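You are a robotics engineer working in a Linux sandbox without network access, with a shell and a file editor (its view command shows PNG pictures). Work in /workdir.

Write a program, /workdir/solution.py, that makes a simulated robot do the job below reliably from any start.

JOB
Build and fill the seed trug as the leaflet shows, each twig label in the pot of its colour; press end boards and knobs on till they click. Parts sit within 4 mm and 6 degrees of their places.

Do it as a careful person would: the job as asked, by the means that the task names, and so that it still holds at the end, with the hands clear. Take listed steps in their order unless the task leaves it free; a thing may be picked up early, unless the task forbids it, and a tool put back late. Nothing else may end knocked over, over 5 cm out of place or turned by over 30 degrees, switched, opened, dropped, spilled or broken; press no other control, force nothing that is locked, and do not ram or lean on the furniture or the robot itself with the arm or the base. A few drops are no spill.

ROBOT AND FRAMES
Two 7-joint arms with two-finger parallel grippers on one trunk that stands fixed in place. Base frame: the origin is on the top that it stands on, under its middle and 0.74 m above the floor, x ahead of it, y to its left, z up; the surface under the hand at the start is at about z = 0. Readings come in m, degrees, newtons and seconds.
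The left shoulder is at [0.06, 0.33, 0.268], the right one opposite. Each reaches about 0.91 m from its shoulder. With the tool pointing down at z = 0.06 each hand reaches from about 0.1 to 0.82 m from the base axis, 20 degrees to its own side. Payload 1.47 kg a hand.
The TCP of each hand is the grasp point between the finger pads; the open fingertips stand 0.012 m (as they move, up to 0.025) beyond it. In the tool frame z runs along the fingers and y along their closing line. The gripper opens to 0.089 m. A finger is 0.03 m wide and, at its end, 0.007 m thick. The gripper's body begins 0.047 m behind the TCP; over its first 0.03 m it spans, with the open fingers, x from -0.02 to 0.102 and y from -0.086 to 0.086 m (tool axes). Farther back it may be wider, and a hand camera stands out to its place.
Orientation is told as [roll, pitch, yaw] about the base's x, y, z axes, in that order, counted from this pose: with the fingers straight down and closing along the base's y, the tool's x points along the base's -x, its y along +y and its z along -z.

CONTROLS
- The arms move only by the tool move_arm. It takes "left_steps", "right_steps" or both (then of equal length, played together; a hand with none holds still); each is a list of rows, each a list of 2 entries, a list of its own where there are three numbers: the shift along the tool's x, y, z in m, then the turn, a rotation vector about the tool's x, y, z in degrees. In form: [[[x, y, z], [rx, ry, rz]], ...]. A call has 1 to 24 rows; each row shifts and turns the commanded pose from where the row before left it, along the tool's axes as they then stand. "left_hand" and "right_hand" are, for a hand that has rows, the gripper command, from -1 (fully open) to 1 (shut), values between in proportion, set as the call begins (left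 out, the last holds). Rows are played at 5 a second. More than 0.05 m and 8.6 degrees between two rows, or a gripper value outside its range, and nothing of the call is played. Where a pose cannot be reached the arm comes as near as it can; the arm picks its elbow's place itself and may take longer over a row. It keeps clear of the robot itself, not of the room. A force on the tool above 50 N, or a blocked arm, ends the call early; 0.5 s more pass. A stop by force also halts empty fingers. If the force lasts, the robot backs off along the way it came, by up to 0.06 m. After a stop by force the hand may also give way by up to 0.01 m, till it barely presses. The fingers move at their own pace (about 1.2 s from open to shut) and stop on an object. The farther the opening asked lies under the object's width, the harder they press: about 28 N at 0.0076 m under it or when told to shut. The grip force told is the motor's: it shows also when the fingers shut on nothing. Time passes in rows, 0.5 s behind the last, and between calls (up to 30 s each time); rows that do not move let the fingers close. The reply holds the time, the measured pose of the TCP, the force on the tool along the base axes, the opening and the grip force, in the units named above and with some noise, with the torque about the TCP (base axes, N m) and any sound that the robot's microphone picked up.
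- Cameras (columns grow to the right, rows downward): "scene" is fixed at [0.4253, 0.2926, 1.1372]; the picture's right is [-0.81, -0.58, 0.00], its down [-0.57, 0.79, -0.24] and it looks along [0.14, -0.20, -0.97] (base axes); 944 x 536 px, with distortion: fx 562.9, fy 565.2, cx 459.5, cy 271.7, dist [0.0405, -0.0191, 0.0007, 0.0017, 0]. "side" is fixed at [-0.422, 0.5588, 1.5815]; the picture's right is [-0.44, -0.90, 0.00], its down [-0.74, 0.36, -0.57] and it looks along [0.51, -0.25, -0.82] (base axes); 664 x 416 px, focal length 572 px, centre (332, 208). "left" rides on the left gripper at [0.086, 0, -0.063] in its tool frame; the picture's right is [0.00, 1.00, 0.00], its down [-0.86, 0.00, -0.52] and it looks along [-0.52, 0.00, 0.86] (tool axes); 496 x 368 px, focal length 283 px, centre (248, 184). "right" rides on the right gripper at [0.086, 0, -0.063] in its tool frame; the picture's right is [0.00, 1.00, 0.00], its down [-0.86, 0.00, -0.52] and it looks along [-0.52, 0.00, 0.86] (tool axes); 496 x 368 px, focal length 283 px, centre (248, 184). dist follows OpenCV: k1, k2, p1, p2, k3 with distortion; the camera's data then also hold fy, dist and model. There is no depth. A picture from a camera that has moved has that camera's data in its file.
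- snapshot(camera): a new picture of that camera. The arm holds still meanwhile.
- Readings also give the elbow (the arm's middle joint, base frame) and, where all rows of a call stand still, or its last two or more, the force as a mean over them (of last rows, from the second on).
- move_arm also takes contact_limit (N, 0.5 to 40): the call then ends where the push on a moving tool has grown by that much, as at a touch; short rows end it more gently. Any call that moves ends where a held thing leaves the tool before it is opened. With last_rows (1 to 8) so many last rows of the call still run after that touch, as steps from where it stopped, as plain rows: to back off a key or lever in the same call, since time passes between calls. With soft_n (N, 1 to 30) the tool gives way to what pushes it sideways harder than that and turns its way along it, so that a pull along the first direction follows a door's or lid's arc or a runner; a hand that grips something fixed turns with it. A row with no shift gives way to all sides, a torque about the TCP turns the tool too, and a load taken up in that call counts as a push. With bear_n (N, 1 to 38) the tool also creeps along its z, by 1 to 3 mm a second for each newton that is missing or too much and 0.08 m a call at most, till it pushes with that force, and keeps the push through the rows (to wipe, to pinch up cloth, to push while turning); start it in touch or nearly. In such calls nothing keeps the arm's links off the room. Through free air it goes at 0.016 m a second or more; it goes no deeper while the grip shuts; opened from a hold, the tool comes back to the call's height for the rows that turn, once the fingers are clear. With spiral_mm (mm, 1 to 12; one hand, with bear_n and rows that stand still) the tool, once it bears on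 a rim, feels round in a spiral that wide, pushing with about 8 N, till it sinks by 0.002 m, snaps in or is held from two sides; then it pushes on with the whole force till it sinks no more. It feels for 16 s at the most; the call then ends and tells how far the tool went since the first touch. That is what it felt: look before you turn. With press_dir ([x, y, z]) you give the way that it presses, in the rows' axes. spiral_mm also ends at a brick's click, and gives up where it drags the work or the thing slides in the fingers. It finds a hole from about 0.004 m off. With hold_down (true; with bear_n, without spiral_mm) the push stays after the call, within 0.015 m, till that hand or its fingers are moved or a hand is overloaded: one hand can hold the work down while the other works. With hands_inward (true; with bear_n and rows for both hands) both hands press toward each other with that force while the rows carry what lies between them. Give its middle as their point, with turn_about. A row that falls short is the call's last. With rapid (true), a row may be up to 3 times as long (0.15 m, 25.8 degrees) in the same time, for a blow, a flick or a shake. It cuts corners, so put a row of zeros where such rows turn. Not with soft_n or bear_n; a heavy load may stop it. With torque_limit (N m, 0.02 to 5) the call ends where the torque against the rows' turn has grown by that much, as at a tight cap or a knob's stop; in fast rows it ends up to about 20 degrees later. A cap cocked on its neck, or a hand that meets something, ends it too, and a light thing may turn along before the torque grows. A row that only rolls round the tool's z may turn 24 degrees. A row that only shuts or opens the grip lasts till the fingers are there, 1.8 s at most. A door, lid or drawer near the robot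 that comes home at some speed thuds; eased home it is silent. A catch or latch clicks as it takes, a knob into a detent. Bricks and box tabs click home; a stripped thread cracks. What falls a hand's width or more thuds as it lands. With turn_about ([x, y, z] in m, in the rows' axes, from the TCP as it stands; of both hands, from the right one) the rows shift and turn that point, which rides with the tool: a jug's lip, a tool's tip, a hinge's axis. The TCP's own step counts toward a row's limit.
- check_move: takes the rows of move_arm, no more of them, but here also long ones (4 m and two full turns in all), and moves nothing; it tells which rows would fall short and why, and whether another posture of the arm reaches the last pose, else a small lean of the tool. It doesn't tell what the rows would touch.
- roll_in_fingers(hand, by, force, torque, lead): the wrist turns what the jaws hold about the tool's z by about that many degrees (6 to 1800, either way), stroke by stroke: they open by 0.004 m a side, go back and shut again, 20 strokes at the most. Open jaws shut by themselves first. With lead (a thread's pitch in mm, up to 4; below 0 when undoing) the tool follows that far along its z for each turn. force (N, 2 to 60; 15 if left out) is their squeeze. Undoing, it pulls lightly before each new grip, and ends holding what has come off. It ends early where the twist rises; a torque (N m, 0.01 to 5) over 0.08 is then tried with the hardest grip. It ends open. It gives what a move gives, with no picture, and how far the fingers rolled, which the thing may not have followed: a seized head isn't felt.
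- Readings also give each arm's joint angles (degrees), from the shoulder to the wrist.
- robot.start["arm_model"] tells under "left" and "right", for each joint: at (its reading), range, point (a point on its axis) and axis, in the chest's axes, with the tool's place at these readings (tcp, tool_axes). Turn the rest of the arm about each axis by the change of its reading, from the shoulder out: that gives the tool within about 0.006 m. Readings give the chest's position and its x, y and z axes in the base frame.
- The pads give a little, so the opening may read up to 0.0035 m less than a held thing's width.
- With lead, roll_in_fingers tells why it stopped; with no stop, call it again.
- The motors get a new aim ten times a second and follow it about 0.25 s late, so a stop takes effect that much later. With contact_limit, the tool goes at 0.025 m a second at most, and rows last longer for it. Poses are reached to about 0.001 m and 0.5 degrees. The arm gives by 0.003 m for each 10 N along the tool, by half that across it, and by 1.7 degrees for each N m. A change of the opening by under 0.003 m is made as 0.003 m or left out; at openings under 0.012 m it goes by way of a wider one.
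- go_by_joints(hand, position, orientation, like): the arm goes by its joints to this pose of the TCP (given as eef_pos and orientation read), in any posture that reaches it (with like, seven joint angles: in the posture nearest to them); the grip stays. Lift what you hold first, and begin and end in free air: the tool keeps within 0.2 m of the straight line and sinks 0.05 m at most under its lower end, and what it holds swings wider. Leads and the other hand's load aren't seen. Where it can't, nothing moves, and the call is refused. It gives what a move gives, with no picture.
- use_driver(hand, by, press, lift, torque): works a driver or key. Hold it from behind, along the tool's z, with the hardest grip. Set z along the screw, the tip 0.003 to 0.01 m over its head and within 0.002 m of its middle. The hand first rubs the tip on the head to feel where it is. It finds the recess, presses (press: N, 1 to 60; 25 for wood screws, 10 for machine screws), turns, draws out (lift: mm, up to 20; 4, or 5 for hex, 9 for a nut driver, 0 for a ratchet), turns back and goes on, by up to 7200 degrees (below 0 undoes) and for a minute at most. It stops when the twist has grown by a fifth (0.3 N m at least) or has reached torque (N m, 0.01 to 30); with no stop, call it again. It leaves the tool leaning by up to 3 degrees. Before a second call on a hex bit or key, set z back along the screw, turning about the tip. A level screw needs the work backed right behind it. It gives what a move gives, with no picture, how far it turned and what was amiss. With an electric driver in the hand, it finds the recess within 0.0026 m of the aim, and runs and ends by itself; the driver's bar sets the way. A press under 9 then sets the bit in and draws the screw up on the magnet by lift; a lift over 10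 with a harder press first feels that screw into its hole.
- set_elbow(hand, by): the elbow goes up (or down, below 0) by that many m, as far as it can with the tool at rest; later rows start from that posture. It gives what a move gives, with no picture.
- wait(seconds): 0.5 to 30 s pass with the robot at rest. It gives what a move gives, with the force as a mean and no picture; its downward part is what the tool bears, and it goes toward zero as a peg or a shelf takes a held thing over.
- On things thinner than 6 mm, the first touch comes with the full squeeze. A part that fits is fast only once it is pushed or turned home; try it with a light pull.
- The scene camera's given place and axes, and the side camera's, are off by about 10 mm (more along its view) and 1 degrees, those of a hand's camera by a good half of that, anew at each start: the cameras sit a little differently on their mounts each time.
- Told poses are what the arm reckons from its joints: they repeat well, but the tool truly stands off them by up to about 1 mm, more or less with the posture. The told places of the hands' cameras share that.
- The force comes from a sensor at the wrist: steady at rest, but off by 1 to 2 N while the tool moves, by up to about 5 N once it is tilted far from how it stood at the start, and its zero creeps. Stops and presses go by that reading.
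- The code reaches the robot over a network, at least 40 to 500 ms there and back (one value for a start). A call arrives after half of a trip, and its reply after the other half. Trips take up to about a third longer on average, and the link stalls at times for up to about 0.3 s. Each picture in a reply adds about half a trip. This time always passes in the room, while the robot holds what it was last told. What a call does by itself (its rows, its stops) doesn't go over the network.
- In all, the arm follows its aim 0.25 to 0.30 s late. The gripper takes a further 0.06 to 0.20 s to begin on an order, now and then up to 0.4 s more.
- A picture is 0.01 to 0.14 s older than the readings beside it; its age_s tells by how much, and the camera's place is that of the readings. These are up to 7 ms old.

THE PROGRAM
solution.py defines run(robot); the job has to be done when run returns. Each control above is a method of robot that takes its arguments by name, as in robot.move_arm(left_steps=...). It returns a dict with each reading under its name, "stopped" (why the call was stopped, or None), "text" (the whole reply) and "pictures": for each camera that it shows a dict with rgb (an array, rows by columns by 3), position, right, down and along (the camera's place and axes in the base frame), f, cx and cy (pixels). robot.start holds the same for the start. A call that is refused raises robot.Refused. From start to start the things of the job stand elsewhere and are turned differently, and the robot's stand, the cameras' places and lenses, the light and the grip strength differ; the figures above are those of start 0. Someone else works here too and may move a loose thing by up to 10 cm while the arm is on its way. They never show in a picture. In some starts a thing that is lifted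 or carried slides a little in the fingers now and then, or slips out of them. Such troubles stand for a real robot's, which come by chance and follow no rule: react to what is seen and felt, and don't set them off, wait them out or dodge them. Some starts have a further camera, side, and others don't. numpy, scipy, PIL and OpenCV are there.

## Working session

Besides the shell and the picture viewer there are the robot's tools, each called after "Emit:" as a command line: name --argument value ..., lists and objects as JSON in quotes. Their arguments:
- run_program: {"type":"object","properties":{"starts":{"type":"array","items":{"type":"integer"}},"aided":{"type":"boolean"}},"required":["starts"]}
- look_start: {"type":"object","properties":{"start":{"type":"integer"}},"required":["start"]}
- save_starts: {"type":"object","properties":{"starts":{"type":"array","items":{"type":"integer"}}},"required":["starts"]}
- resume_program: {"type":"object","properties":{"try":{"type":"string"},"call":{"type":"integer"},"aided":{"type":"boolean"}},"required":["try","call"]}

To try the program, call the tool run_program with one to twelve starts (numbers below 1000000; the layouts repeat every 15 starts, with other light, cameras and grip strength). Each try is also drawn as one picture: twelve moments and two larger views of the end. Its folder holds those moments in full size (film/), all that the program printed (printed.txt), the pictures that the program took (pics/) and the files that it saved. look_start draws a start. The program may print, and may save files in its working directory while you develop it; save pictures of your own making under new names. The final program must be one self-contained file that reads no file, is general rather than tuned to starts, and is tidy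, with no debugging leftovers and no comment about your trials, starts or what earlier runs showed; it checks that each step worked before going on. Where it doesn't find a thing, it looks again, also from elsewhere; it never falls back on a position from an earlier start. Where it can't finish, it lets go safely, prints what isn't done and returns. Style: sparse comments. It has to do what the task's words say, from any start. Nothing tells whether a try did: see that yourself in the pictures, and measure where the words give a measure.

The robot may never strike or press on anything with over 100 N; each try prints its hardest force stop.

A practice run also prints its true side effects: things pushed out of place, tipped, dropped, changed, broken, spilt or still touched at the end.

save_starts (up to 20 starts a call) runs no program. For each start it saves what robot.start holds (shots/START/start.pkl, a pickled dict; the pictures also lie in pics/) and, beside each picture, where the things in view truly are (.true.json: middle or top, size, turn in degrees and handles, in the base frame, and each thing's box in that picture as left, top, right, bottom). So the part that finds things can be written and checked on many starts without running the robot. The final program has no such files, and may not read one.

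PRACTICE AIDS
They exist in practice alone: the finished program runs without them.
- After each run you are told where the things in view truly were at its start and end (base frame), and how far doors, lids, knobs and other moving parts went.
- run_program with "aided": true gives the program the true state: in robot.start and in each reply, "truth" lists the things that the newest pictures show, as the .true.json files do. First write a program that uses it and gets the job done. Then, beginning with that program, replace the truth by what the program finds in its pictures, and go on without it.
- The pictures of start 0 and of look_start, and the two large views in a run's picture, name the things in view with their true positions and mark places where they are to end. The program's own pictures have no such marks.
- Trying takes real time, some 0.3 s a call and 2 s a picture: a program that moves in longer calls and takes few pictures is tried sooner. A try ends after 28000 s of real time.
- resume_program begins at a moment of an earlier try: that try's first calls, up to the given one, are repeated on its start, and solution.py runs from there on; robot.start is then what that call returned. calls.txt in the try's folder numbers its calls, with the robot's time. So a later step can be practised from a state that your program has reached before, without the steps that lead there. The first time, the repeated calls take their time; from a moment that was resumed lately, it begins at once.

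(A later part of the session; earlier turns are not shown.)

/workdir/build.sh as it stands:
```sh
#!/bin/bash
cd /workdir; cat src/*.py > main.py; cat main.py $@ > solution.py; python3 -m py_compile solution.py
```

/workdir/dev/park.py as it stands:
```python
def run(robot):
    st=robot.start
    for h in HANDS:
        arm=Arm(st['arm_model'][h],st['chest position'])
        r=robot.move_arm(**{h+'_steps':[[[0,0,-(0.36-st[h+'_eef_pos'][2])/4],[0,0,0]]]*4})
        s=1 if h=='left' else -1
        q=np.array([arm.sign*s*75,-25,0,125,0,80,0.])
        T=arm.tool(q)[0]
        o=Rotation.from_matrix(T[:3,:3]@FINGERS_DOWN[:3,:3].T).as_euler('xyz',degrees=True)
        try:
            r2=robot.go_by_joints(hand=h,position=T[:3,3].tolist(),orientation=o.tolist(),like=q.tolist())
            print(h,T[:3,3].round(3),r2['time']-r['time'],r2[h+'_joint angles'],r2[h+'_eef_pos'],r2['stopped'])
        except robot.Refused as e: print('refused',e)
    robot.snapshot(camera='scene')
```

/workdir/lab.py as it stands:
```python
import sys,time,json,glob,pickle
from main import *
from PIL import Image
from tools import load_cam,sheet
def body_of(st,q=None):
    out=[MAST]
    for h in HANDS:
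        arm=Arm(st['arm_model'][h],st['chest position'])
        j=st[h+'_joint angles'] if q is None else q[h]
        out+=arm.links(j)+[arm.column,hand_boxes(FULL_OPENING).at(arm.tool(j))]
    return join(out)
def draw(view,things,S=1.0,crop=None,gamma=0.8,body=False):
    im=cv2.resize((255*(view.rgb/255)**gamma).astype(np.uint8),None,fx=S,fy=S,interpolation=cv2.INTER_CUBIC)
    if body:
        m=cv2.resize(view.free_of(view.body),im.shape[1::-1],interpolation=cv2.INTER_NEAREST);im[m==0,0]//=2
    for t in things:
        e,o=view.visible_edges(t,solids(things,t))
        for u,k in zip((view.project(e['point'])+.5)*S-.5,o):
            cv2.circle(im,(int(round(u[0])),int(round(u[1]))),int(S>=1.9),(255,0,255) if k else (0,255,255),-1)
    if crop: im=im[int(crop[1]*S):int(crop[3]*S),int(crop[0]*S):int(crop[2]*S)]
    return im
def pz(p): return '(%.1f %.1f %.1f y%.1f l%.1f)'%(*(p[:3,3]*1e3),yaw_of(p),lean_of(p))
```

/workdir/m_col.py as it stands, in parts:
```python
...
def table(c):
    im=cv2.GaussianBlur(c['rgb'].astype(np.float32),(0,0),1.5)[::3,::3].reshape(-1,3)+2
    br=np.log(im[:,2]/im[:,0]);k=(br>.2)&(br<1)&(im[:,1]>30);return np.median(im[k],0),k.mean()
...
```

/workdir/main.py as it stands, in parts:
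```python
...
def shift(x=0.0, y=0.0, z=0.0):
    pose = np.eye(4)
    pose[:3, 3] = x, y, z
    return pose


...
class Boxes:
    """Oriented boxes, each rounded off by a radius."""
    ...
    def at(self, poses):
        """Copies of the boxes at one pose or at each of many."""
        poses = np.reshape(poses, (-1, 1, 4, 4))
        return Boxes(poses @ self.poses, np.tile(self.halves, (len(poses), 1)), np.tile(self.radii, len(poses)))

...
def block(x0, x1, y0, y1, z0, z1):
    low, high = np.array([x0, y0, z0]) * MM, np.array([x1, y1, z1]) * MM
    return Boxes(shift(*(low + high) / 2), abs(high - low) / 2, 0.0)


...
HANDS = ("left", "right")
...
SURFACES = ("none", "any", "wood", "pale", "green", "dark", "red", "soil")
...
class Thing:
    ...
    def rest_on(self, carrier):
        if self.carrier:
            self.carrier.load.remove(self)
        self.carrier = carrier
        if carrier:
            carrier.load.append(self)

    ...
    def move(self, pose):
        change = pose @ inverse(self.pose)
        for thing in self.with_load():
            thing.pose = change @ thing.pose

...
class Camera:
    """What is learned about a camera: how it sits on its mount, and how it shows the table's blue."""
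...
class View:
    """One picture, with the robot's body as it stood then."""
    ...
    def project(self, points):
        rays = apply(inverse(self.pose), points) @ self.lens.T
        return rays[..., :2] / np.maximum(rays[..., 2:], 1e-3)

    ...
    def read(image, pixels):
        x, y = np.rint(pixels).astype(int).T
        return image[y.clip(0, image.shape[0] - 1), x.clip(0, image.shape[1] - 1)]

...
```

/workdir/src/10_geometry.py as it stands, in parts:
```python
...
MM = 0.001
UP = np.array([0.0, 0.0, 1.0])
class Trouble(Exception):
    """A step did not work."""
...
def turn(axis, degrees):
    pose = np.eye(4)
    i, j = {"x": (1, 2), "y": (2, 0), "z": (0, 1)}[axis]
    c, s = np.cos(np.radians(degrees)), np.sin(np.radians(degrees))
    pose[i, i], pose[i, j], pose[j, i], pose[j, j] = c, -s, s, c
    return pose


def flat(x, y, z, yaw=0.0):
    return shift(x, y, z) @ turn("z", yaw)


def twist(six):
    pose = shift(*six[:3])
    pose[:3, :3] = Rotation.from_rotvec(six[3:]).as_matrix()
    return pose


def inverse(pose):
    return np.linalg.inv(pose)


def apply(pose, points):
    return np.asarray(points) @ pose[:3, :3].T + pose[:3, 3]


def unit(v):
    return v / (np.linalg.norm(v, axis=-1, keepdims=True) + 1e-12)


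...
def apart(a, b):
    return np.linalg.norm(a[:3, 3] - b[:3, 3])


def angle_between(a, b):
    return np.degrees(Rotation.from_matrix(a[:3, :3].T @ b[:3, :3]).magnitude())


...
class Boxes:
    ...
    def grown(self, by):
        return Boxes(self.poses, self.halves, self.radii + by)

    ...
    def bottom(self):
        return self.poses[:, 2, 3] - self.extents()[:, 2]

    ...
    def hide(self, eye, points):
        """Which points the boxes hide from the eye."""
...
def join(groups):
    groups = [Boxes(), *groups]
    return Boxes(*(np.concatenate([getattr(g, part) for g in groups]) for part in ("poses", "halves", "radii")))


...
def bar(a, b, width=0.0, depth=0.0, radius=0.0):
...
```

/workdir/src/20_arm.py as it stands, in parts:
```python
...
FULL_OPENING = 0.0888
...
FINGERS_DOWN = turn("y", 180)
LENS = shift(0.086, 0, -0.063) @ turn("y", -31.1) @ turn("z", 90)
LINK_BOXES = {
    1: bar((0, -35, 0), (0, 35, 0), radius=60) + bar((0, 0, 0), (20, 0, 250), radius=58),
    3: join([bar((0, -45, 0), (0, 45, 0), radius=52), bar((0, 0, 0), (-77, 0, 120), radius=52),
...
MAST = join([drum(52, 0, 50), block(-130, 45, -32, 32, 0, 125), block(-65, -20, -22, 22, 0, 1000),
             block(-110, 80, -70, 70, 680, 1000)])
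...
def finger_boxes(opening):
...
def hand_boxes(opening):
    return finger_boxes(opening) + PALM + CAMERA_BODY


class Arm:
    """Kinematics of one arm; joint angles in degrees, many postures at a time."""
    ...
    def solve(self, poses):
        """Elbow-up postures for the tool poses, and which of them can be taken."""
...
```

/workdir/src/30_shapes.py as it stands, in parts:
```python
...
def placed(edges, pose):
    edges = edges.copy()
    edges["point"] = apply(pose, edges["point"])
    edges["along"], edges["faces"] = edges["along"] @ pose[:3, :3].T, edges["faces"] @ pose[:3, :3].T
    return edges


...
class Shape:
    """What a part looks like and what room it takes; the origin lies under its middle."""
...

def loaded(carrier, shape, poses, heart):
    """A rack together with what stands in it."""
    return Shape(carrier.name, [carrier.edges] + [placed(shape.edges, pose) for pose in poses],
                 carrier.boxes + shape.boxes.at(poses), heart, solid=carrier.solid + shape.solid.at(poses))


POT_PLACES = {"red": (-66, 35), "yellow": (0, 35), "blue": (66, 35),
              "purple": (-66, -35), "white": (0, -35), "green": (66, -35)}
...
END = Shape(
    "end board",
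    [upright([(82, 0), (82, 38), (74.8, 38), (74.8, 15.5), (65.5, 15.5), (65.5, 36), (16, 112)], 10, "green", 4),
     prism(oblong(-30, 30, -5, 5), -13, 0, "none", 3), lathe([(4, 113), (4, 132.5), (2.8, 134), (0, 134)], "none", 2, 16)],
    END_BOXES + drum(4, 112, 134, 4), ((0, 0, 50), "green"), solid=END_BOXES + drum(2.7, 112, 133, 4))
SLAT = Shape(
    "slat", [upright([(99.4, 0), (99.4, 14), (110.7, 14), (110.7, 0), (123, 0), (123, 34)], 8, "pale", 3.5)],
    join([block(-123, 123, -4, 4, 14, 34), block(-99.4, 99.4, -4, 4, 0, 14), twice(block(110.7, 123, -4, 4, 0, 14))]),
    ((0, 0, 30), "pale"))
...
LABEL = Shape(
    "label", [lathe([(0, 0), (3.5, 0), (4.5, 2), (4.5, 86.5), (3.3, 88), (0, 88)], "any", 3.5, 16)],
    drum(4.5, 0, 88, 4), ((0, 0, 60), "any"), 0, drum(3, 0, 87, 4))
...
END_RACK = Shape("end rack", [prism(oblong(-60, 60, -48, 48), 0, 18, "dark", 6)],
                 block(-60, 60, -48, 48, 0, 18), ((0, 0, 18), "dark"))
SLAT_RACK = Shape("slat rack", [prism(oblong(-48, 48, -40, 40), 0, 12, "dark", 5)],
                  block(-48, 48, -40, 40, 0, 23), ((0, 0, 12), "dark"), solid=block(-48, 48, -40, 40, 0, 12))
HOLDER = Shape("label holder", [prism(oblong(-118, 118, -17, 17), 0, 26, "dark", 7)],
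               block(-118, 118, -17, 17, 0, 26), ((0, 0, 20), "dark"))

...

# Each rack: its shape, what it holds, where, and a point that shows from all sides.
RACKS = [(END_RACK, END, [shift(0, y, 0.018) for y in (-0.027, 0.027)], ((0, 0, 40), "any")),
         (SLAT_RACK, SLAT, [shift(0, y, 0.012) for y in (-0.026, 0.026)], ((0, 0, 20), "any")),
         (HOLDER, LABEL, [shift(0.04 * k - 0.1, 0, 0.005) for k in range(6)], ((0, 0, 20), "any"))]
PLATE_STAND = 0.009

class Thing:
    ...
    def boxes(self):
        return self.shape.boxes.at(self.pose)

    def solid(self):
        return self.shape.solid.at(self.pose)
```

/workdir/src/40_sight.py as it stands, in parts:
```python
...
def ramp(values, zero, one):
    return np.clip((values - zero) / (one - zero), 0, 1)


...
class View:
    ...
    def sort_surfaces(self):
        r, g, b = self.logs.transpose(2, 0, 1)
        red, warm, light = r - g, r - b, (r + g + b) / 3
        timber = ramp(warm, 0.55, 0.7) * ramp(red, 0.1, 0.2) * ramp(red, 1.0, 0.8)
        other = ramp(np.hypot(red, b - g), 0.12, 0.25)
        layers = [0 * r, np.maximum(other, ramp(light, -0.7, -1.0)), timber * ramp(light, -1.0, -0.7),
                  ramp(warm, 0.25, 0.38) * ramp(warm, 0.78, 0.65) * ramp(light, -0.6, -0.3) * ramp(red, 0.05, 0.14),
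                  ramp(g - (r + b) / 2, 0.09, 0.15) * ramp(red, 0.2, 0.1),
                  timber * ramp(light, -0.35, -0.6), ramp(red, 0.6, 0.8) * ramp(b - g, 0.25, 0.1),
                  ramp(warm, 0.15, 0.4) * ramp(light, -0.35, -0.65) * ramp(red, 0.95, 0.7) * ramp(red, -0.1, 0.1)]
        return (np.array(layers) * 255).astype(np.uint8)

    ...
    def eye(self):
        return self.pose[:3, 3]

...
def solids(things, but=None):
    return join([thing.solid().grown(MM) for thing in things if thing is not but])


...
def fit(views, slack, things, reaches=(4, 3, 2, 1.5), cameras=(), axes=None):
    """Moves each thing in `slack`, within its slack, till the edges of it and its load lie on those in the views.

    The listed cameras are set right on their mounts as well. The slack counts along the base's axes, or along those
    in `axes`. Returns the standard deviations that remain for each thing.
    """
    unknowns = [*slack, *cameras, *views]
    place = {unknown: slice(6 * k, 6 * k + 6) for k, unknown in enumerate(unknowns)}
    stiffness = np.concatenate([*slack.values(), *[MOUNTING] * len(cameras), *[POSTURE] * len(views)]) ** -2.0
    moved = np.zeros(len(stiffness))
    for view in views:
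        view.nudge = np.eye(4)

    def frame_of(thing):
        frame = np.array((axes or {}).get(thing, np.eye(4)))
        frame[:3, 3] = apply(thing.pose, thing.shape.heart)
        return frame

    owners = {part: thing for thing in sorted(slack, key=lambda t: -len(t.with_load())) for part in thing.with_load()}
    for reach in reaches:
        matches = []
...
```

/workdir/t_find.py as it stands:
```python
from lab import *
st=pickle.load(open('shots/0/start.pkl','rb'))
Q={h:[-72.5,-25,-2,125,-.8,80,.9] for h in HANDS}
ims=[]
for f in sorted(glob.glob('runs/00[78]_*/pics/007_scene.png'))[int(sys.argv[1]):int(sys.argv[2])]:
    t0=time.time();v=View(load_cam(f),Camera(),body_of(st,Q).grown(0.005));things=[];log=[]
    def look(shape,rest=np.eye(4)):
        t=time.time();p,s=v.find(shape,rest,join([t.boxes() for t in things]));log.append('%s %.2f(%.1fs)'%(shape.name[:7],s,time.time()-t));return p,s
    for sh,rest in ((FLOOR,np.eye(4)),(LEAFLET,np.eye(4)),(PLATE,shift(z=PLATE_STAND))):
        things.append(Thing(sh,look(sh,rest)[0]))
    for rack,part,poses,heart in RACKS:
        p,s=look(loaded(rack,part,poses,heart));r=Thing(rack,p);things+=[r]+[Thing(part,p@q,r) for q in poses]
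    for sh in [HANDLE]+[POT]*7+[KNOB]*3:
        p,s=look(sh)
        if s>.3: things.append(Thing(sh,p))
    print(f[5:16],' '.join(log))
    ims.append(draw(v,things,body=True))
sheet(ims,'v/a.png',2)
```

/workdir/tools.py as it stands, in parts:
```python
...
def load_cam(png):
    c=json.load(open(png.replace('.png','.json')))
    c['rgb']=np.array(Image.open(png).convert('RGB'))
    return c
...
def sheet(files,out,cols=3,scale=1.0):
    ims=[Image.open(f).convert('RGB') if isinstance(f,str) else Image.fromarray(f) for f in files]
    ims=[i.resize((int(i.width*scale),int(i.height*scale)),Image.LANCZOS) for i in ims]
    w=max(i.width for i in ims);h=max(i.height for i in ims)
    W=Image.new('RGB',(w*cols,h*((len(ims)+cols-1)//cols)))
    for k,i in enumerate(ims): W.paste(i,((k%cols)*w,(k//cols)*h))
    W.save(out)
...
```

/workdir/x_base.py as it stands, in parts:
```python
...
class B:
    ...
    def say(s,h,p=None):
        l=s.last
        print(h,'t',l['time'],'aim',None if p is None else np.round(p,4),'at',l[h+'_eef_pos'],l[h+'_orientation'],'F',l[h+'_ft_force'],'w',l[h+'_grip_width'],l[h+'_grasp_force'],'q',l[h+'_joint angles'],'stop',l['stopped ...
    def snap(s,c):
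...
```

View /workdir/v/a.png

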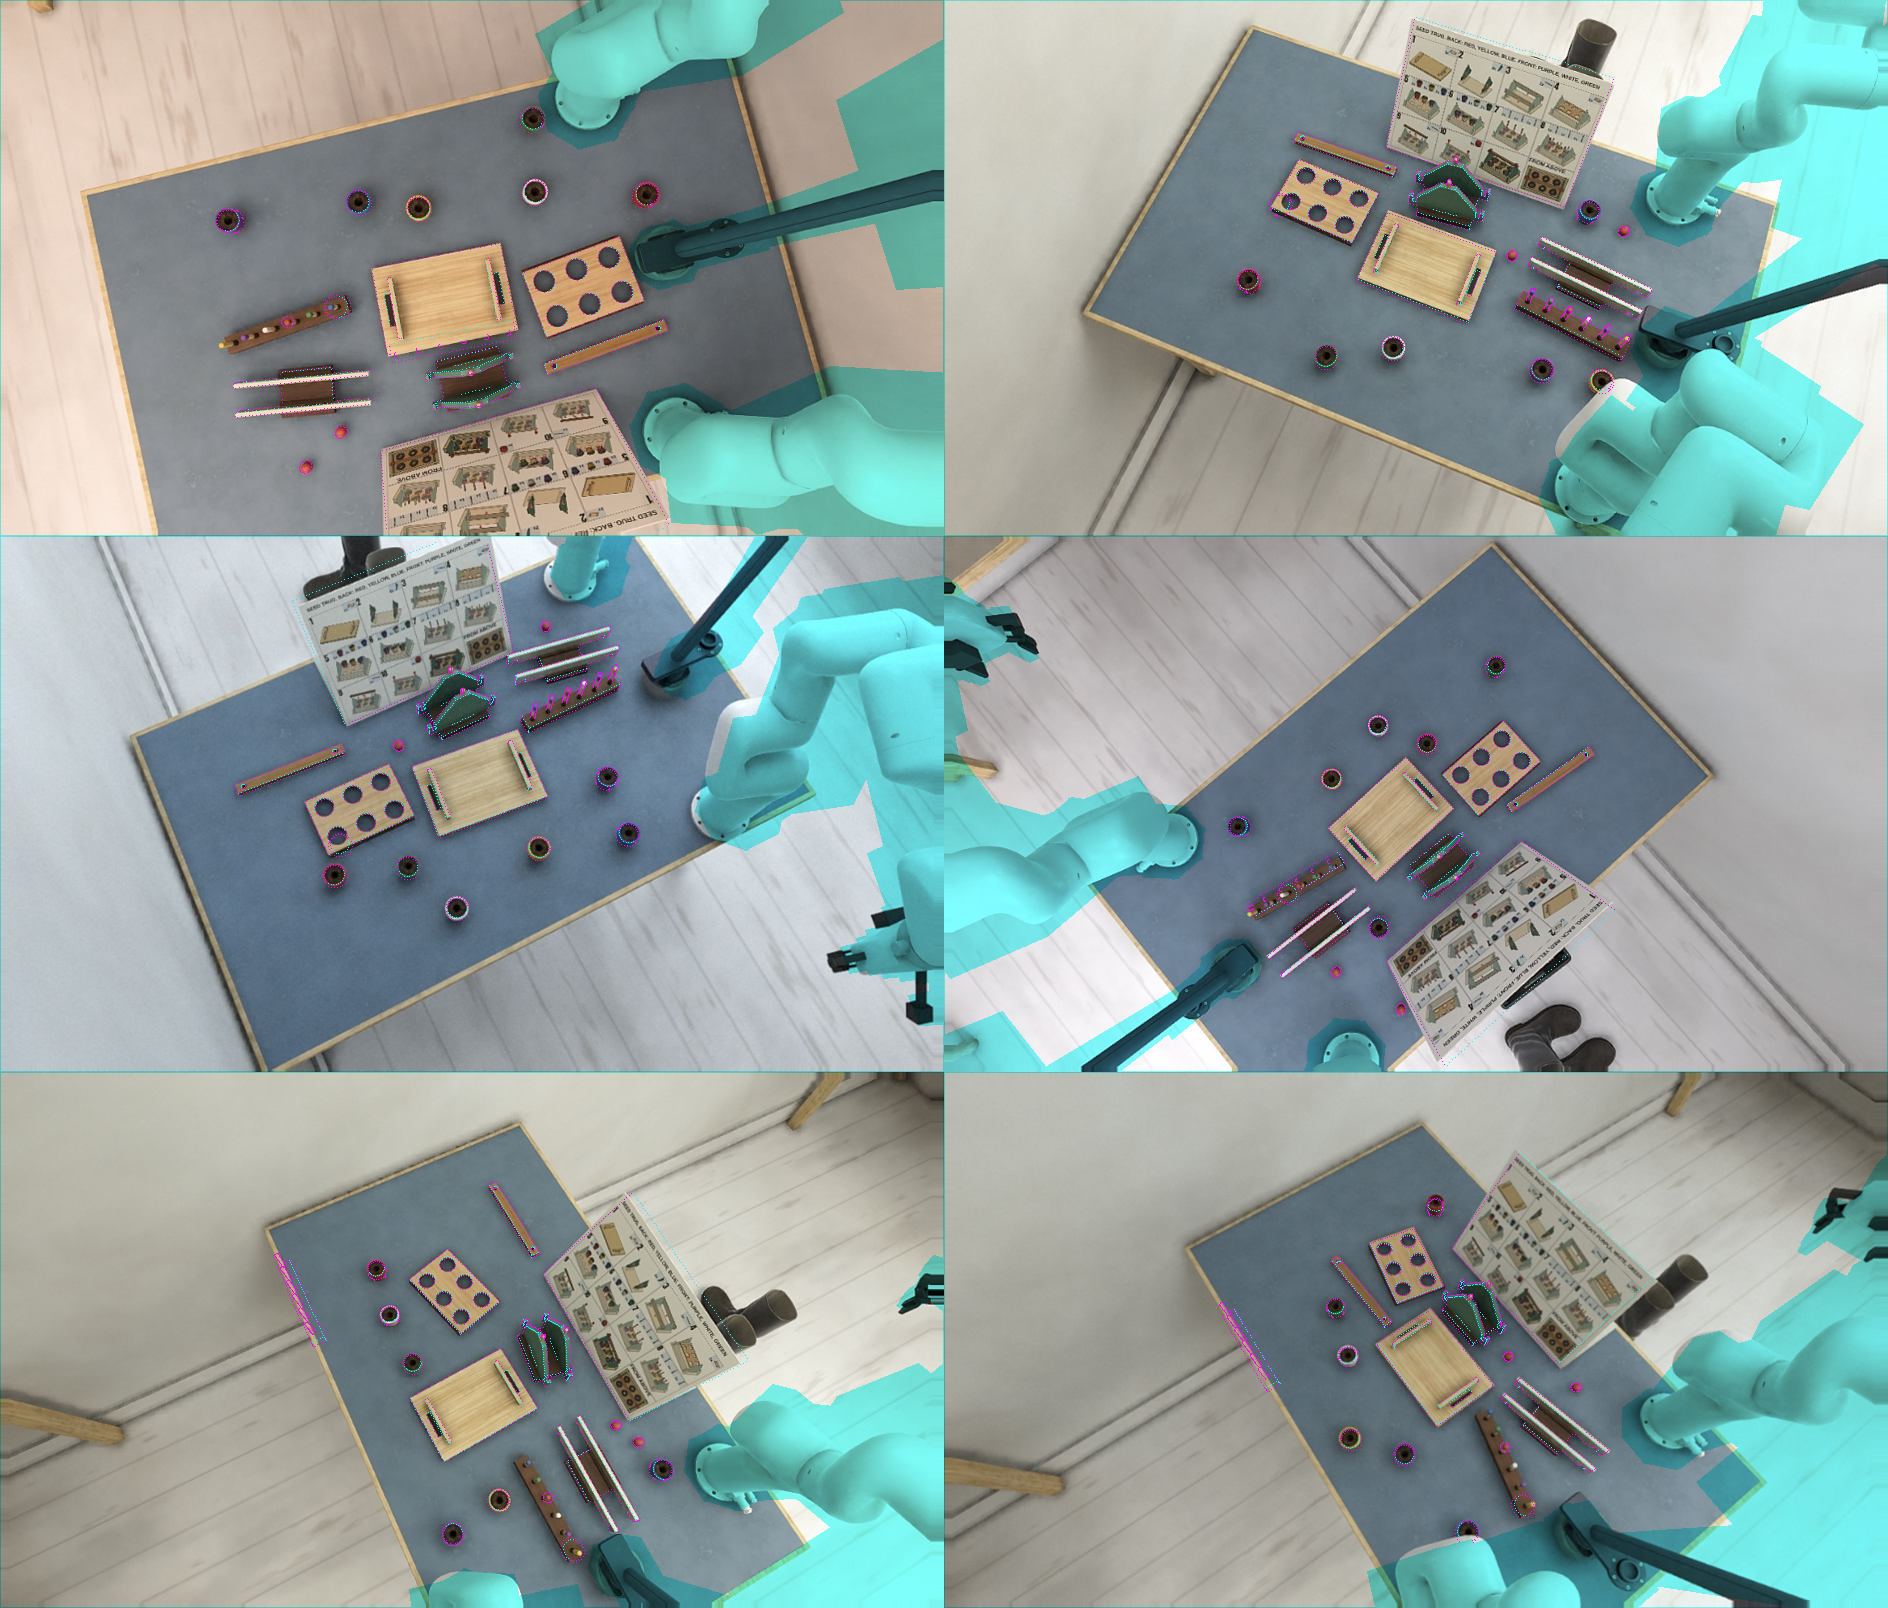

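```bash
cd /workdir && python3 - <<'E'
p='/workdir/src/30_shapes.py';s=open(p).read()
a=s.index('def loaded');b=s.index('POT_PLACES =')
s=s[:a]+'''def loaded(rack, shape, poses, heart):
    """A rack together with what stands in it."""
    return Shape(rack.name, [rack.edges] + [placed(shape.edges, pose) for pose in poses],
                 rack.boxes + shape.boxes.at(poses), heart, solid=rack.solid + shape.solid.at(poses))


'''+s[b:]
a=s.index('# Each rack');b=s.index('PLATE_STAND =')
s=s[:a]+'''STOCK = {END_RACK: (END, [shift(0, y, 0.018) for y in (-0.027, 0.027)]),
         SLAT_RACK: (SLAT, [shift(0, y, 0.012) for y in (-0.026, 0.026)]),
         HOLDER: (LABEL, [shift(0.04 * k - 0.1, 0, 0.005) for k in range(6)])}
STOCKED = {rack: loaded(rack, *STOCK[rack], ((0, 0, 25), "any")) for rack in (END_RACK, SLAT_RACK)}
'''+s[b:]
s=s.replace('''block(-118, 118, -17, 17, 0, 26), ((0, 0, 20), "dark"))''','''block(-118, 118, -17, 17, 0, 26), ((0, 0, 20), "any"))''')
open(p,'w').write(s)
p='/workdir/t_find.py';s=open(p).read()
s=s.replace('''for rack,part,poses,heart in RACKS:
        p,s=look(loaded(rack,part,poses,heart))''','''for rack,(part,poses) in STOCK.items():
        p,s=look(STOCKED.get(rack,rack))''').replace("'%s %.2f(%.1fs)'%(shape.name[:7],s,time.time()-t)","'%s %.2f'%(shape.name[:3],s)").replace("if s>.3","if s>.55").replace("body=True","body=False").replace("sheet(ims,'v/a.png',2)","sheet(ims,'v/a.png',3,.66)")
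open(p,'w').write(s)
E
./build.sh; python3 t_find.py 0 13
```

```text
007_start5/ flo 0.95 lea 0.89 pot 0.96 end 0.85 sla 0.72 lab 0.57 han 0.99 pot 0.99 pot 0.97 pot 0.97 pot 0.96 pot 0.94 pot 0.91 pot 0.33 kno 0.97 kno 0.97 kno 0.19
008_start15 flo 0.99 lea 0.76 pot 0.99 end 0.65 sla 0.76 lab 0.72 han 0.99 pot 0.98 pot 0.94 pot 0.93 pot 0.91 pot 0.88 pot 0.69 pot 0.38 kno 0.97 kno 0.97 kno 0.00
008_start16 flo 0.99 lea 0.76 pot 1.00 end 0.62 sla 0.77 lab 0.61 han 0.99 pot 0.97 pot 0.96 pot 0.95 pot 0.92 pot 0.91 pot 0.88 pot 0.38 kno 0.97 kno 0.97 kno 0.00
008_start17 flo 0.99 lea 0.82 pot 0.92 end 0.83 sla 0.92 lab 0.54 han 0.99 pot 0.98 pot 0.98 pot 0.98 pot 0.93 pot 0.90 pot 0.82 pot 0.42 kno 0.97 kno 0.97 kno 0.00
008_start18 flo 0.97 lea 0.85 pot 0.98 end 0.72 sla 0.74 lab 0.58 han 0.99 pot 0.98 pot 0.98 pot 0.97 pot 0.95 pot 0.87 pot 0.86 pot 0.37 kno 0.97 kno 0.97 kno 0.00
008_start19 flo 0.99 lea 0.84 pot 0.90 end 0.63 sla 0.79 lab 0.61 han 0.99 pot 0.98 pot 0.97 pot 0.95 pot 0.87 pot 0.68 pot 0.66 pot 0.45 kno 0.97 kno 0.97 kno 0.65
008_start21 flo 0.99 lea 0.78 pot 0.99 end 0.70 sla 0.73 lab 0.71 han 0.99 pot 0.98 pot 0.96 pot 0.96 pot 0.95 pot 0.95 pot 0.94 pot 0.41 kno 0.97 kno 0.97 kno 0.18
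008_start22 flo 0.99 lea 0.81 pot 1.00 end 0.74 sla 0.70 lab 0.73 han 0.99 pot 0.99 pot 0.98 pot 0.97 pot 0.96 pot 0.91 pot 0.90 pot 0.44 kno 0.97 kno 0.97 kno 0.34
008_start23 flo 0.99 lea 0.86 pot 1.00 end 0.68 sla 0.78 lab 0.70 han 0.99 pot 0.98 pot 0.98 pot 0.96 pot 0.93 pot 0.90 pot 0.90 pot 0.48 kno 0.97 kno 0.97 kno 0.00
008_start24 flo 0.99 lea 0.75 pot 0.99 end 0.68 sla 0.69 lab 0.67 han 0.99 pot 0.99 pot 0.98 pot 0.97 pot 0.87 pot 0.86 pot 0.84 pot 0.33 kno 0.97 kno 0.97 kno 0.00
008_start25 flo 0.94 lea 0.71 pot 0.96 end 0.55 sla 0.70 lab 0.54 han 0.99 pot 0.97 pot 0.94 pot 0.94 pot 0.91 pot 0.84 pot 0.55 pot 0.55 kno 0.97 kno 0.97 kno 0.00
008_start26 flo 0.99 lea 0.80 pot 0.99 end 0.76 sla 0.82 lab 0.52 han 0.99 pot 0.99 pot 0.98 pot 0.98 pot 0.96 pot 0.84 pot 0.77 pot 0.32 kno 0.97 kno 0.97 kno 0.14
008_start27 flo 0.99 lea 0.71 pot 1.00 end 0.71 sla 0.77 lab 0.63 han 0.99 pot 0.98 pot 0.96 pot 0.92 pot 0.91 pot 0.88 pot 0.88 pot 0.52 kno 0.97 kno 0.96 kno 0.33
```

```bash
cd /workdir && cat > t_surf.py <<'E'
from lab import *
st=pickle.load(open('shots/0/start.pkl','rb'))
Q={h:[-72.5,-25,-2,125,-.8,80,.9] for h in HANDS}
ims=[]
for n,c in ((19,(0.2,0.03)),(25,(0.25,0)),(26,(.7,0))):
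    v=View(load_cam(f'runs/008_start{n}/pics/007_scene.png'),Camera(),Boxes())
    x,y=v.project(np.array([*c,0])).astype(int);sl=np.s_[max(y-75,0):y+75,x-75:x+75]
    ims.append((255*(v.rgb[sl]/255)**.6).astype(np.uint8))
    for k in ('any','dark','soil'): ims.append(np.repeat(v.surfaces[SURFACES.index(k)][sl][...,None],3,2))
sheet(ims,'v/b.png',4,2.4)
E
python3 t_surf.py
```

```text
(no output)
```

View /workdir/v/b.png

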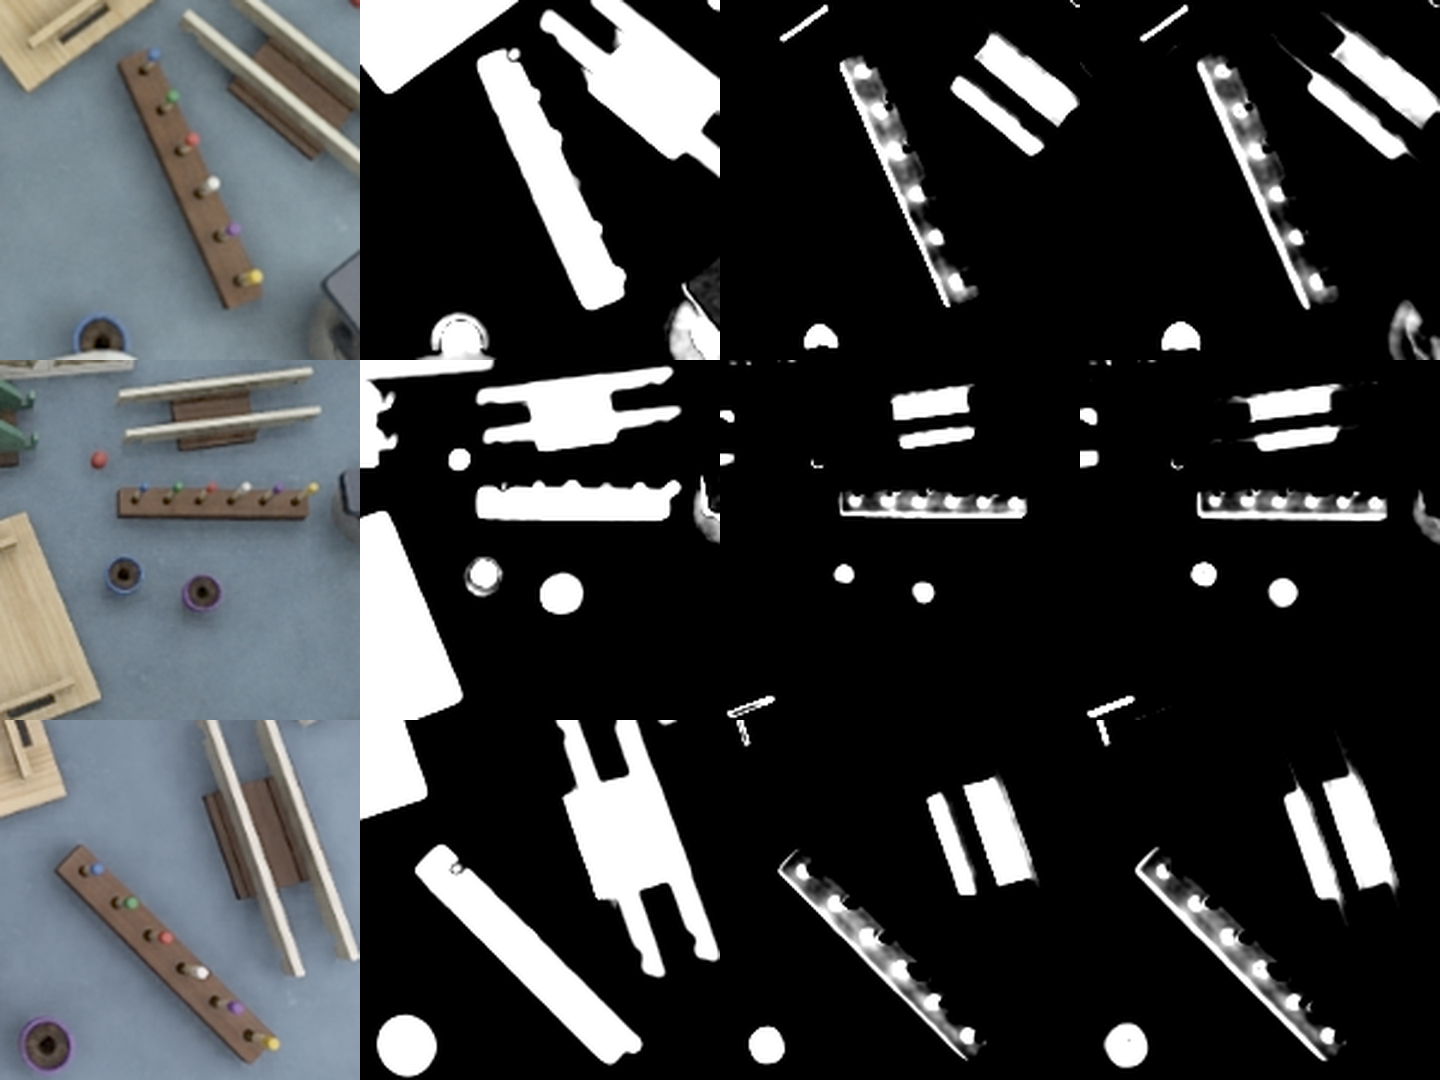

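```bash
cd /workdir && python3 - <<'E'
p='/workdir/src/40_sight.py';s=open(p).read()
s=s.replace("timber * ramp(light, -0.35, -0.6)","timber * ramp(light, 0.0, -0.2)")
s=s.replace('''    moved = np.zeros(len(stiffness))
    for view in views:
        view.nudge = np.eye(4)
''','''    moved = np.concatenate([np.zeros(6 * len(slack)), *[untwist(camera.pose) for camera in cameras],
                            *[untwist(view.nudge) for view in views]])
''')
open(p,'w').write(s)
p='/workdir/src/10_geometry.py';s=open(p).read()
s=s.replace('''def inverse(pose):''','''def untwist(pose):
    return np.r_[pose[:3, 3], Rotation.from_matrix(pose[:3, :3]).as_rotvec()]


def inverse(pose):''')
open(p,'w').write(s)
p='/workdir/src/20_arm.py';s=open(p).read()
s=s.replace("bar((0, -35, 0), (0, 35, 0), radius=60) + bar((0, 0, 0), (20, 0, 250), radius=58)","bar((0, -45, 0), (0, 45, 0), radius=62) + bar((0, 0, 0), (20, 0, 250), radius=60)")
open(p,'w').write(s)
E
cat > src/50_hand.py <<'E'
# ---------------------------------------------------------------- moving

STILL = [[0.0, 0.0, 0.0], [0.0, 0.0, 0.0]]
ROW_SHIFT, ROW_TURN = 0.04, 8.0


class Slipped(Trouble):
    """What a hand held has left it."""


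def eased(rows):
    """Fractions along a stretch that would take this many rows at full speed, with a soft start and end."""
    steps = np.arange(int(np.ceil(rows + 1.2)))
    speed = np.minimum(1, (np.minimum(steps, steps[::-1]) + 0.6) / 1.8)
    return np.cumsum(speed) / speed.sum()


def straight(start, goal, step):
    way = untwist(inverse(start) @ goal)
    rows = max(apart(start, goal) / step, angle_between(start, goal) / ROW_TURN * ROW_SHIFT / 2 / step)
    return [start @ twist(way * part) for part in eased(rows)]


def room(boxes, poses, obstacles, most=0.05):
    """For each pose, the gap between the boxes there and the obstacles or the table."""
    poses = np.reshape(poses, (-1, 4, 4))
    if not len(poses):
        return np.zeros(0)
    there = boxes.at(poses)
    return np.minimum(there.gaps(obstacles, most), there.bottom()).reshape(len(poses), -1).min(1)


class Hand:
    """One arm with its gripper and camera."""

    def __init__(self, bench, name):
        self.bench, self.name, self.camera = bench, name, Camera()
        self.arm = Arm(bench.state["arm_model"][name], bench.state["chest position"])
        self.held, self.grip = None, None
        side = np.sign(self.arm.shoulder[1])
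        self.parked = np.array([self.arm.sign * side * 75, -25, 0, 125, 0, 80, 0])

    def reading(self, key):
        return np.array(self.bench.state[f"{self.name}_{key}"], float)

    @property
    def other(self):
        return next(hand for hand in self.bench.hands if hand is not self)

    @property
    def pose(self):
        pose = shift(*self.reading("eef_pos"))
        pose[:3, :3] = Rotation.from_euler("xyz", self.reading("orientation"), degrees=True).as_matrix()
        return pose @ FINGERS_DOWN

    @property
    def joints(self):
        return self.reading("joint angles")

    @property
    def opening(self):
        return float(self.reading("grip_width"))

    def body(self, joints=None):
        pose = self.pose if joints is None else self.arm.tool(joints)
        links = self.arm.links(self.joints if joints is None else joints)
        return join([*links, self.arm.column, hand_boxes(self.opening).at(pose)])

    def tool_boxes(self):
        boxes = hand_boxes(self.opening)
        return boxes + self.held.shape.boxes.at(self.grip) if self.held else boxes

    def take(self, thing):
        thing.rest_on(None)
        self.held, self.grip = thing, inverse(self.pose) @ thing.pose

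    def call(self, method, **arguments):
        try:
            self.bench.state = getattr(self.bench.robot, method)(**arguments)
        except self.bench.robot.Refused as refusal:
            raise Trouble(f"the {self.name} arm refused a move: {refusal}") from None
        if self.held:
            self.held.move(self.pose @ self.grip)
        return self.bench.state["stopped"]

    def play(self, rows, opening=None, **options):
        if opening is not None:
            options[f"{self.name}_hand"] = float(np.clip(1 - 2 * opening / FULL_OPENING, -1, 1))
        return self.call("move_arm", **{f"{self.name}_steps": rows}, **options)

    def rows_through(self, poses):
        steps = [untwist(inverse(a) @ b) for a, b in zip([self.pose, *poses], poses)]
        return [[step[:3].tolist(), np.degrees(step[3:]).tolist()] for step in steps]

    def follow(self, poses, **options):
        """Leads the tool through the poses; returns why it stopped early, if it did."""
        for part in np.array_split(poses, -(-len(poses) // 22)):
            stopped = self.play(self.rows_through(part) + [STILL] * 2, **options)
            if self.held and self.opening < self.held_width - 0.004:
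                raise Slipped(f"the {self.held} slipped out of the {self.name} hand")
            if stopped:
                return stopped
        return None

    def glide(self, goal, step=0.015, **options):
        return self.follow(straight(self.pose, goal, step), **options)

    def arrive(self, goal, within=0.0015):
        """Takes up what is left of the way to the goal."""
        for _ in range(3):
            if apart(self.pose, goal) < within and angle_between(self.pose, goal) < within * 400:
                return
            if apart(self.pose, goal) > 0.03 or angle_between(self.pose, goal) > 12 or self.glide(goal):
                break
        if apart(self.pose, goal) > 0.003 or angle_between(self.pose, goal) > 2:
            raise Trouble(f"the {self.name} arm fell short")

    def set_opening(self, opening):
        self.play([STILL], opening)

    def arm_room(self, postures, obstacles, most=0.05):
        count = len(postures)
        gaps = [np.minimum(link.gaps(obstacles, most), link.bottom()).reshape(count, -1).min(1)
                for link in self.arm.links(postures)[1:]]
        return np.min(gaps, 0)

    def robot_room(self, postures, tool, other):
        """The gap between this arm with its tool and the rest of the robot, at each posture."""
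        poses = self.arm.tool(postures)
        own = tool.at(poses).gaps(MAST + other + self.arm.column, 0.06).reshape(len(poses), -1).min(1)
        return np.minimum(own, self.arm_room(postures, MAST + other, 0.06) + 0.01)

    def lifted(self, pose, near):
        """Postures above the pose, drawn in or out where the arm's reach asks for it."""
        outward = unit((pose[:3, 3] - self.arm.shoulder) * [1, 1, 0])
        pulls = (0, -0.03, -0.07, -0.12, -0.2, -0.3, 0.05, 0.12)
        postures = [near]
        for height in (0.04, 0.09, 0.16, 0.24, 0.34):
            joints, fine = self.arm.solve([shift(*(outward * pull + UP * height)) @ pose for pull in pulls])
            fine &= abs(joints[:, 6] - near[6]) < 90
            postures += list(joints[fine][:1])
        return postures

    def stretch(self, start, goal):
        poses = self.arm.tool(np.linspace(start, goal, 9))
        rows = 8 * max(max(apart(a, b) / ROW_SHIFT, angle_between(a, b) / ROW_TURN) for a, b in zip(poses, poses[1:]))
        return start + np.outer(eased(rows), goal - start) if rows > 0.01 else np.zeros((0, 7))

    def route(self, goal):
        """Tool poses along a free way to the goal posture, or None."""
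        start, fine = self.arm.solve(self.pose)
        start = start[0] if fine[0] and abs(start[0, 6] - self.joints[6]) < 90 else self.joints
        tool, obstacles, other = self.tool_boxes(), self.bench.obstacles(self.held), self.other.body()
        ends = self.arm.tool([start, goal])
        end_room = room(tool, ends, obstacles)
        end_robot = self.robot_room(np.array([start, goal]), tool, other)
        verdicts = {}

        def free(a, b):
            key = (a.tobytes(), b.tobytes())
            if key not in verdicts:
                postures = np.linspace(a, b, 2 * len(self.stretch(a, b)) + 1)
                poses = self.arm.tool(postures)
                away = (np.linalg.norm(poses[:, None, :3, 3] - ends[:, :3, 3], axis=2)
                        + 0.06 * np.linalg.norm(poses[:, None, :3, :3] - ends[:, :3, :3], axis=(2, 3)))
                wanted = np.minimum(self.bench.berth, (end_room - 0.001 + 0.25 * away).min(1))
                wanted_robot = np.minimum(0.03, (end_robot - 0.003 + 0.1 * away).min(1))
                verdicts[key] = ((room(tool, poses, obstacles) > wanted).all()
                                 and (self.arm_room(postures, obstacles) > wanted).all()
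                                 and (self.robot_room(postures, tool, other) > wanted_robot).all())
            return verdicts[key]

        ups, downs = self.lifted(ends[0], start), self.lifted(ends[1], goal)
        pairs = sorted(itertools.product(range(len(ups)), range(len(downs))), key=sum)
        for folded in (False, True):
            for up, down in ((ups[i], downs[j]) for i, j in pairs):
                middle = [np.r_[end[0], self.parked[1:6], end[6]] for end in (up, down)] if folded else []
                way = [start, up, *middle, down, goal]
                legs = list(zip(way, way[1:]))
                if all(free(*leg) for leg in (legs[0], legs[-1], *legs[1:-1])):
                    return self.arm.tool(np.concatenate([*[self.stretch(*leg) for leg in legs], [goal]]))
        return None

    def travel(self, goal, **options):
        """Goes to a tool pose by a free way; the other arm makes room if it has to."""
        joints, fine = self.arm.solve(goal)
        if not fine[0]:
            raise Trouble(f"out of the {self.name} arm's reach")
        blocked = self.robot_room(joints, self.tool_boxes(), self.other.body())[0] < 0.02
        way = None if blocked else self.route(joints[0])
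        if way is None and not self.other.held and not self.other.is_parked():
            self.other.park()
            way = self.route(joints[0])
        if way is None and blocked:
            way = self.route(joints[0])
        if way is None:
            raise Trouble(f"no free way for the {self.name} arm")
        stopped = self.follow(way, **options)
        if stopped:
            raise Trouble(f"the {self.name} arm was stopped on its way: {stopped}")
        self.arrive(goal)

    def is_parked(self):
        return apart(self.pose, self.arm.tool(self.parked)[0]) < 0.02

    def repose(self, joints):
        """Goes to a posture by the joints, which also brings the elbow back up."""
        pose = self.arm.tool(joints)[0] @ inverse(FINGERS_DOWN)
        self.call("go_by_joints", hand=self.name, position=pose[:3, 3].tolist(), like=list(map(float, joints)),
                  orientation=Rotation.from_matrix(pose[:3, :3]).as_euler("xyz", degrees=True).tolist())

    def park(self):
        if not self.is_parked():
            way = self.route(self.parked)
            if way is None or self.follow(way):
                raise Trouble(f"the {self.name} arm cannot get out of the way")


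E
cat > src/60_bench.py <<'E'
# ---------------------------------------------------------------- knowing where things are

def nearest_turn(pose, shape, like):
    """Of the poses at which the shape looks the same, the one turned least from `like`."""
    turns = np.arange(0, 360, shape.repeat or 2)
    return max((pose @ turn("z", yaw) for yaw in turns), key=lambda p: np.trace(p[:3, :3].T @ like[:3, :3]))


def camera_poses(target, distances, heights):
    """Tool poses from all round that have the target a little above the middle of the hand camera's picture."""
    return np.array([flat(*target, bearing) @ turn("y", 270 - height) @ turn("z", roll) @ turn("x", -9)
                     @ shift(z=-distance) @ inverse(LENS)
                     for bearing in range(0, 360, 15) for height in heights for roll in (90, -90)
                     for distance in distances])


class Bench:
    """The table with all that is on it, the cameras and the hands."""

    def __init__(self, robot):
        self.robot, self.state = robot, robot.start
        self.hands = [Hand(self, name) for name in HANDS]
        self.scene = Camera()
        self.things = []
        self.berth = 0.045
        self.table = None

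    def all_of(self, shape):
        return [thing for thing in self.things if thing.shape is shape]

    def obstacles(self, *but):
        return join([thing.boxes() for thing in self.things if thing not in but])

    def body(self):
        return join([MAST, *[hand.body() for hand in self.hands]])

    def picture(self, hand=None):
        name = hand.name if hand else "scene"
        picture = self.robot.snapshot(camera=name)["pictures"][name]
        if not hand:
            return View(picture, self.scene, self.body().grown(0.01))
        return View(picture, hand.camera, join([MAST, hand.arm.column, hand.other.body(),
                                                finger_boxes(hand.opening).at(hand.pose)]).grown(1.2 * MM))

    def viewpoint(self, hand, points, distances, heights, merit=None, others=None, but=()):
        """The tool pose from which the hand's camera sees most of the points, and the merit of it."""
        poses = camera_poses((points.min(0) + points.max(0)) / 2, distances, heights)
        poses = np.concatenate([poses, [hand.pose]])
        joints, fine = hand.arm.solve(poses)
        fine &= joints[:, 3] > 45
        poses, joints = poses[fine], joints[fine]
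        others = hand.other.body() if others is None else others
        tool, obstacles = hand.tool_boxes(), self.obstacles(hand.held)
        lenses = poses @ LENS
        seen = (points - lenses[:, None, :3, 3]) @ lenses[:, :3, :3]
        across, down = seen[..., 0] / seen[..., 2], seen[..., 1] / seen[..., 2]
        framed = (seen[..., 2] > 0.05) & (abs(across) < 0.8) & (down > -0.58) & (down < 0.55)
        framed &= (down < 0.12) | (abs(across) < 0.33)
        worth = framed * (0.2 / np.maximum(seen[..., 2], 0.15)) ** 0.5
        bonus = (merit(lenses) if merit else 1.0) * (1 - abs(joints - hand.joints).max(1) / 1200)
        bonus *= np.where(abs(joints - hand.joints).max(1) < 25, 1.1, 1.0)
        hiding = solids([thing for thing in self.things if thing not in but]) + others + MAST
        best, best_score = None, 0.0
        for k in np.argsort(-worth.mean(1) * bonus):
            if worth[k].mean() * bonus[k] <= best_score:
                break
            score = (worth[k] * ~hiding.hide(lenses[k, :3, 3], points)).mean() * bonus[k]
            if (score > best_score and room(tool, poses[k], obstacles)[0] >= self.berth
                    and hand.arm_room(joints[k:k + 1], obstacles)[0] >= self.berth
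                    and hand.robot_room(joints[k:k + 1], tool, others)[0] > 0.035):
                best, best_score = poses[k], score
        return best, best_score


E
./build.sh; python3 - <<'E'
from lab import *
P=camera_poses(np.array([.5,0,0]),[.3],[59])
print(P[0].round(2),(P[0]@LENS).round(2),P[1].round(2),sep='\n'); print(apply(inverse(P[0]@LENS),[.5,0,0]))
E
```

```text
[[-0.6   0.   -0.8   0.61]
 [-0.    1.    0.   -0.  ]
 [ 0.8   0.   -0.6   0.17]
 [ 0.    0.    0.    1.  ]]
[[-0.    0.93 -0.37  0.61]
 [ 1.    0.    0.   -0.  ]
 [ 0.   -0.37 -0.93  0.28]
 [ 0.    0.    0.    1.  ]]
[[ 0.99 -0.   -0.15  0.6 ]
 [-0.   -1.   -0.    0.  ]
 [-0.15  0.   -0.99  0.18]
 [ 0.    0.    0.    1.  ]]
[-6.16297582e-33  1.11022302e-16  3.00000000e-01]
```

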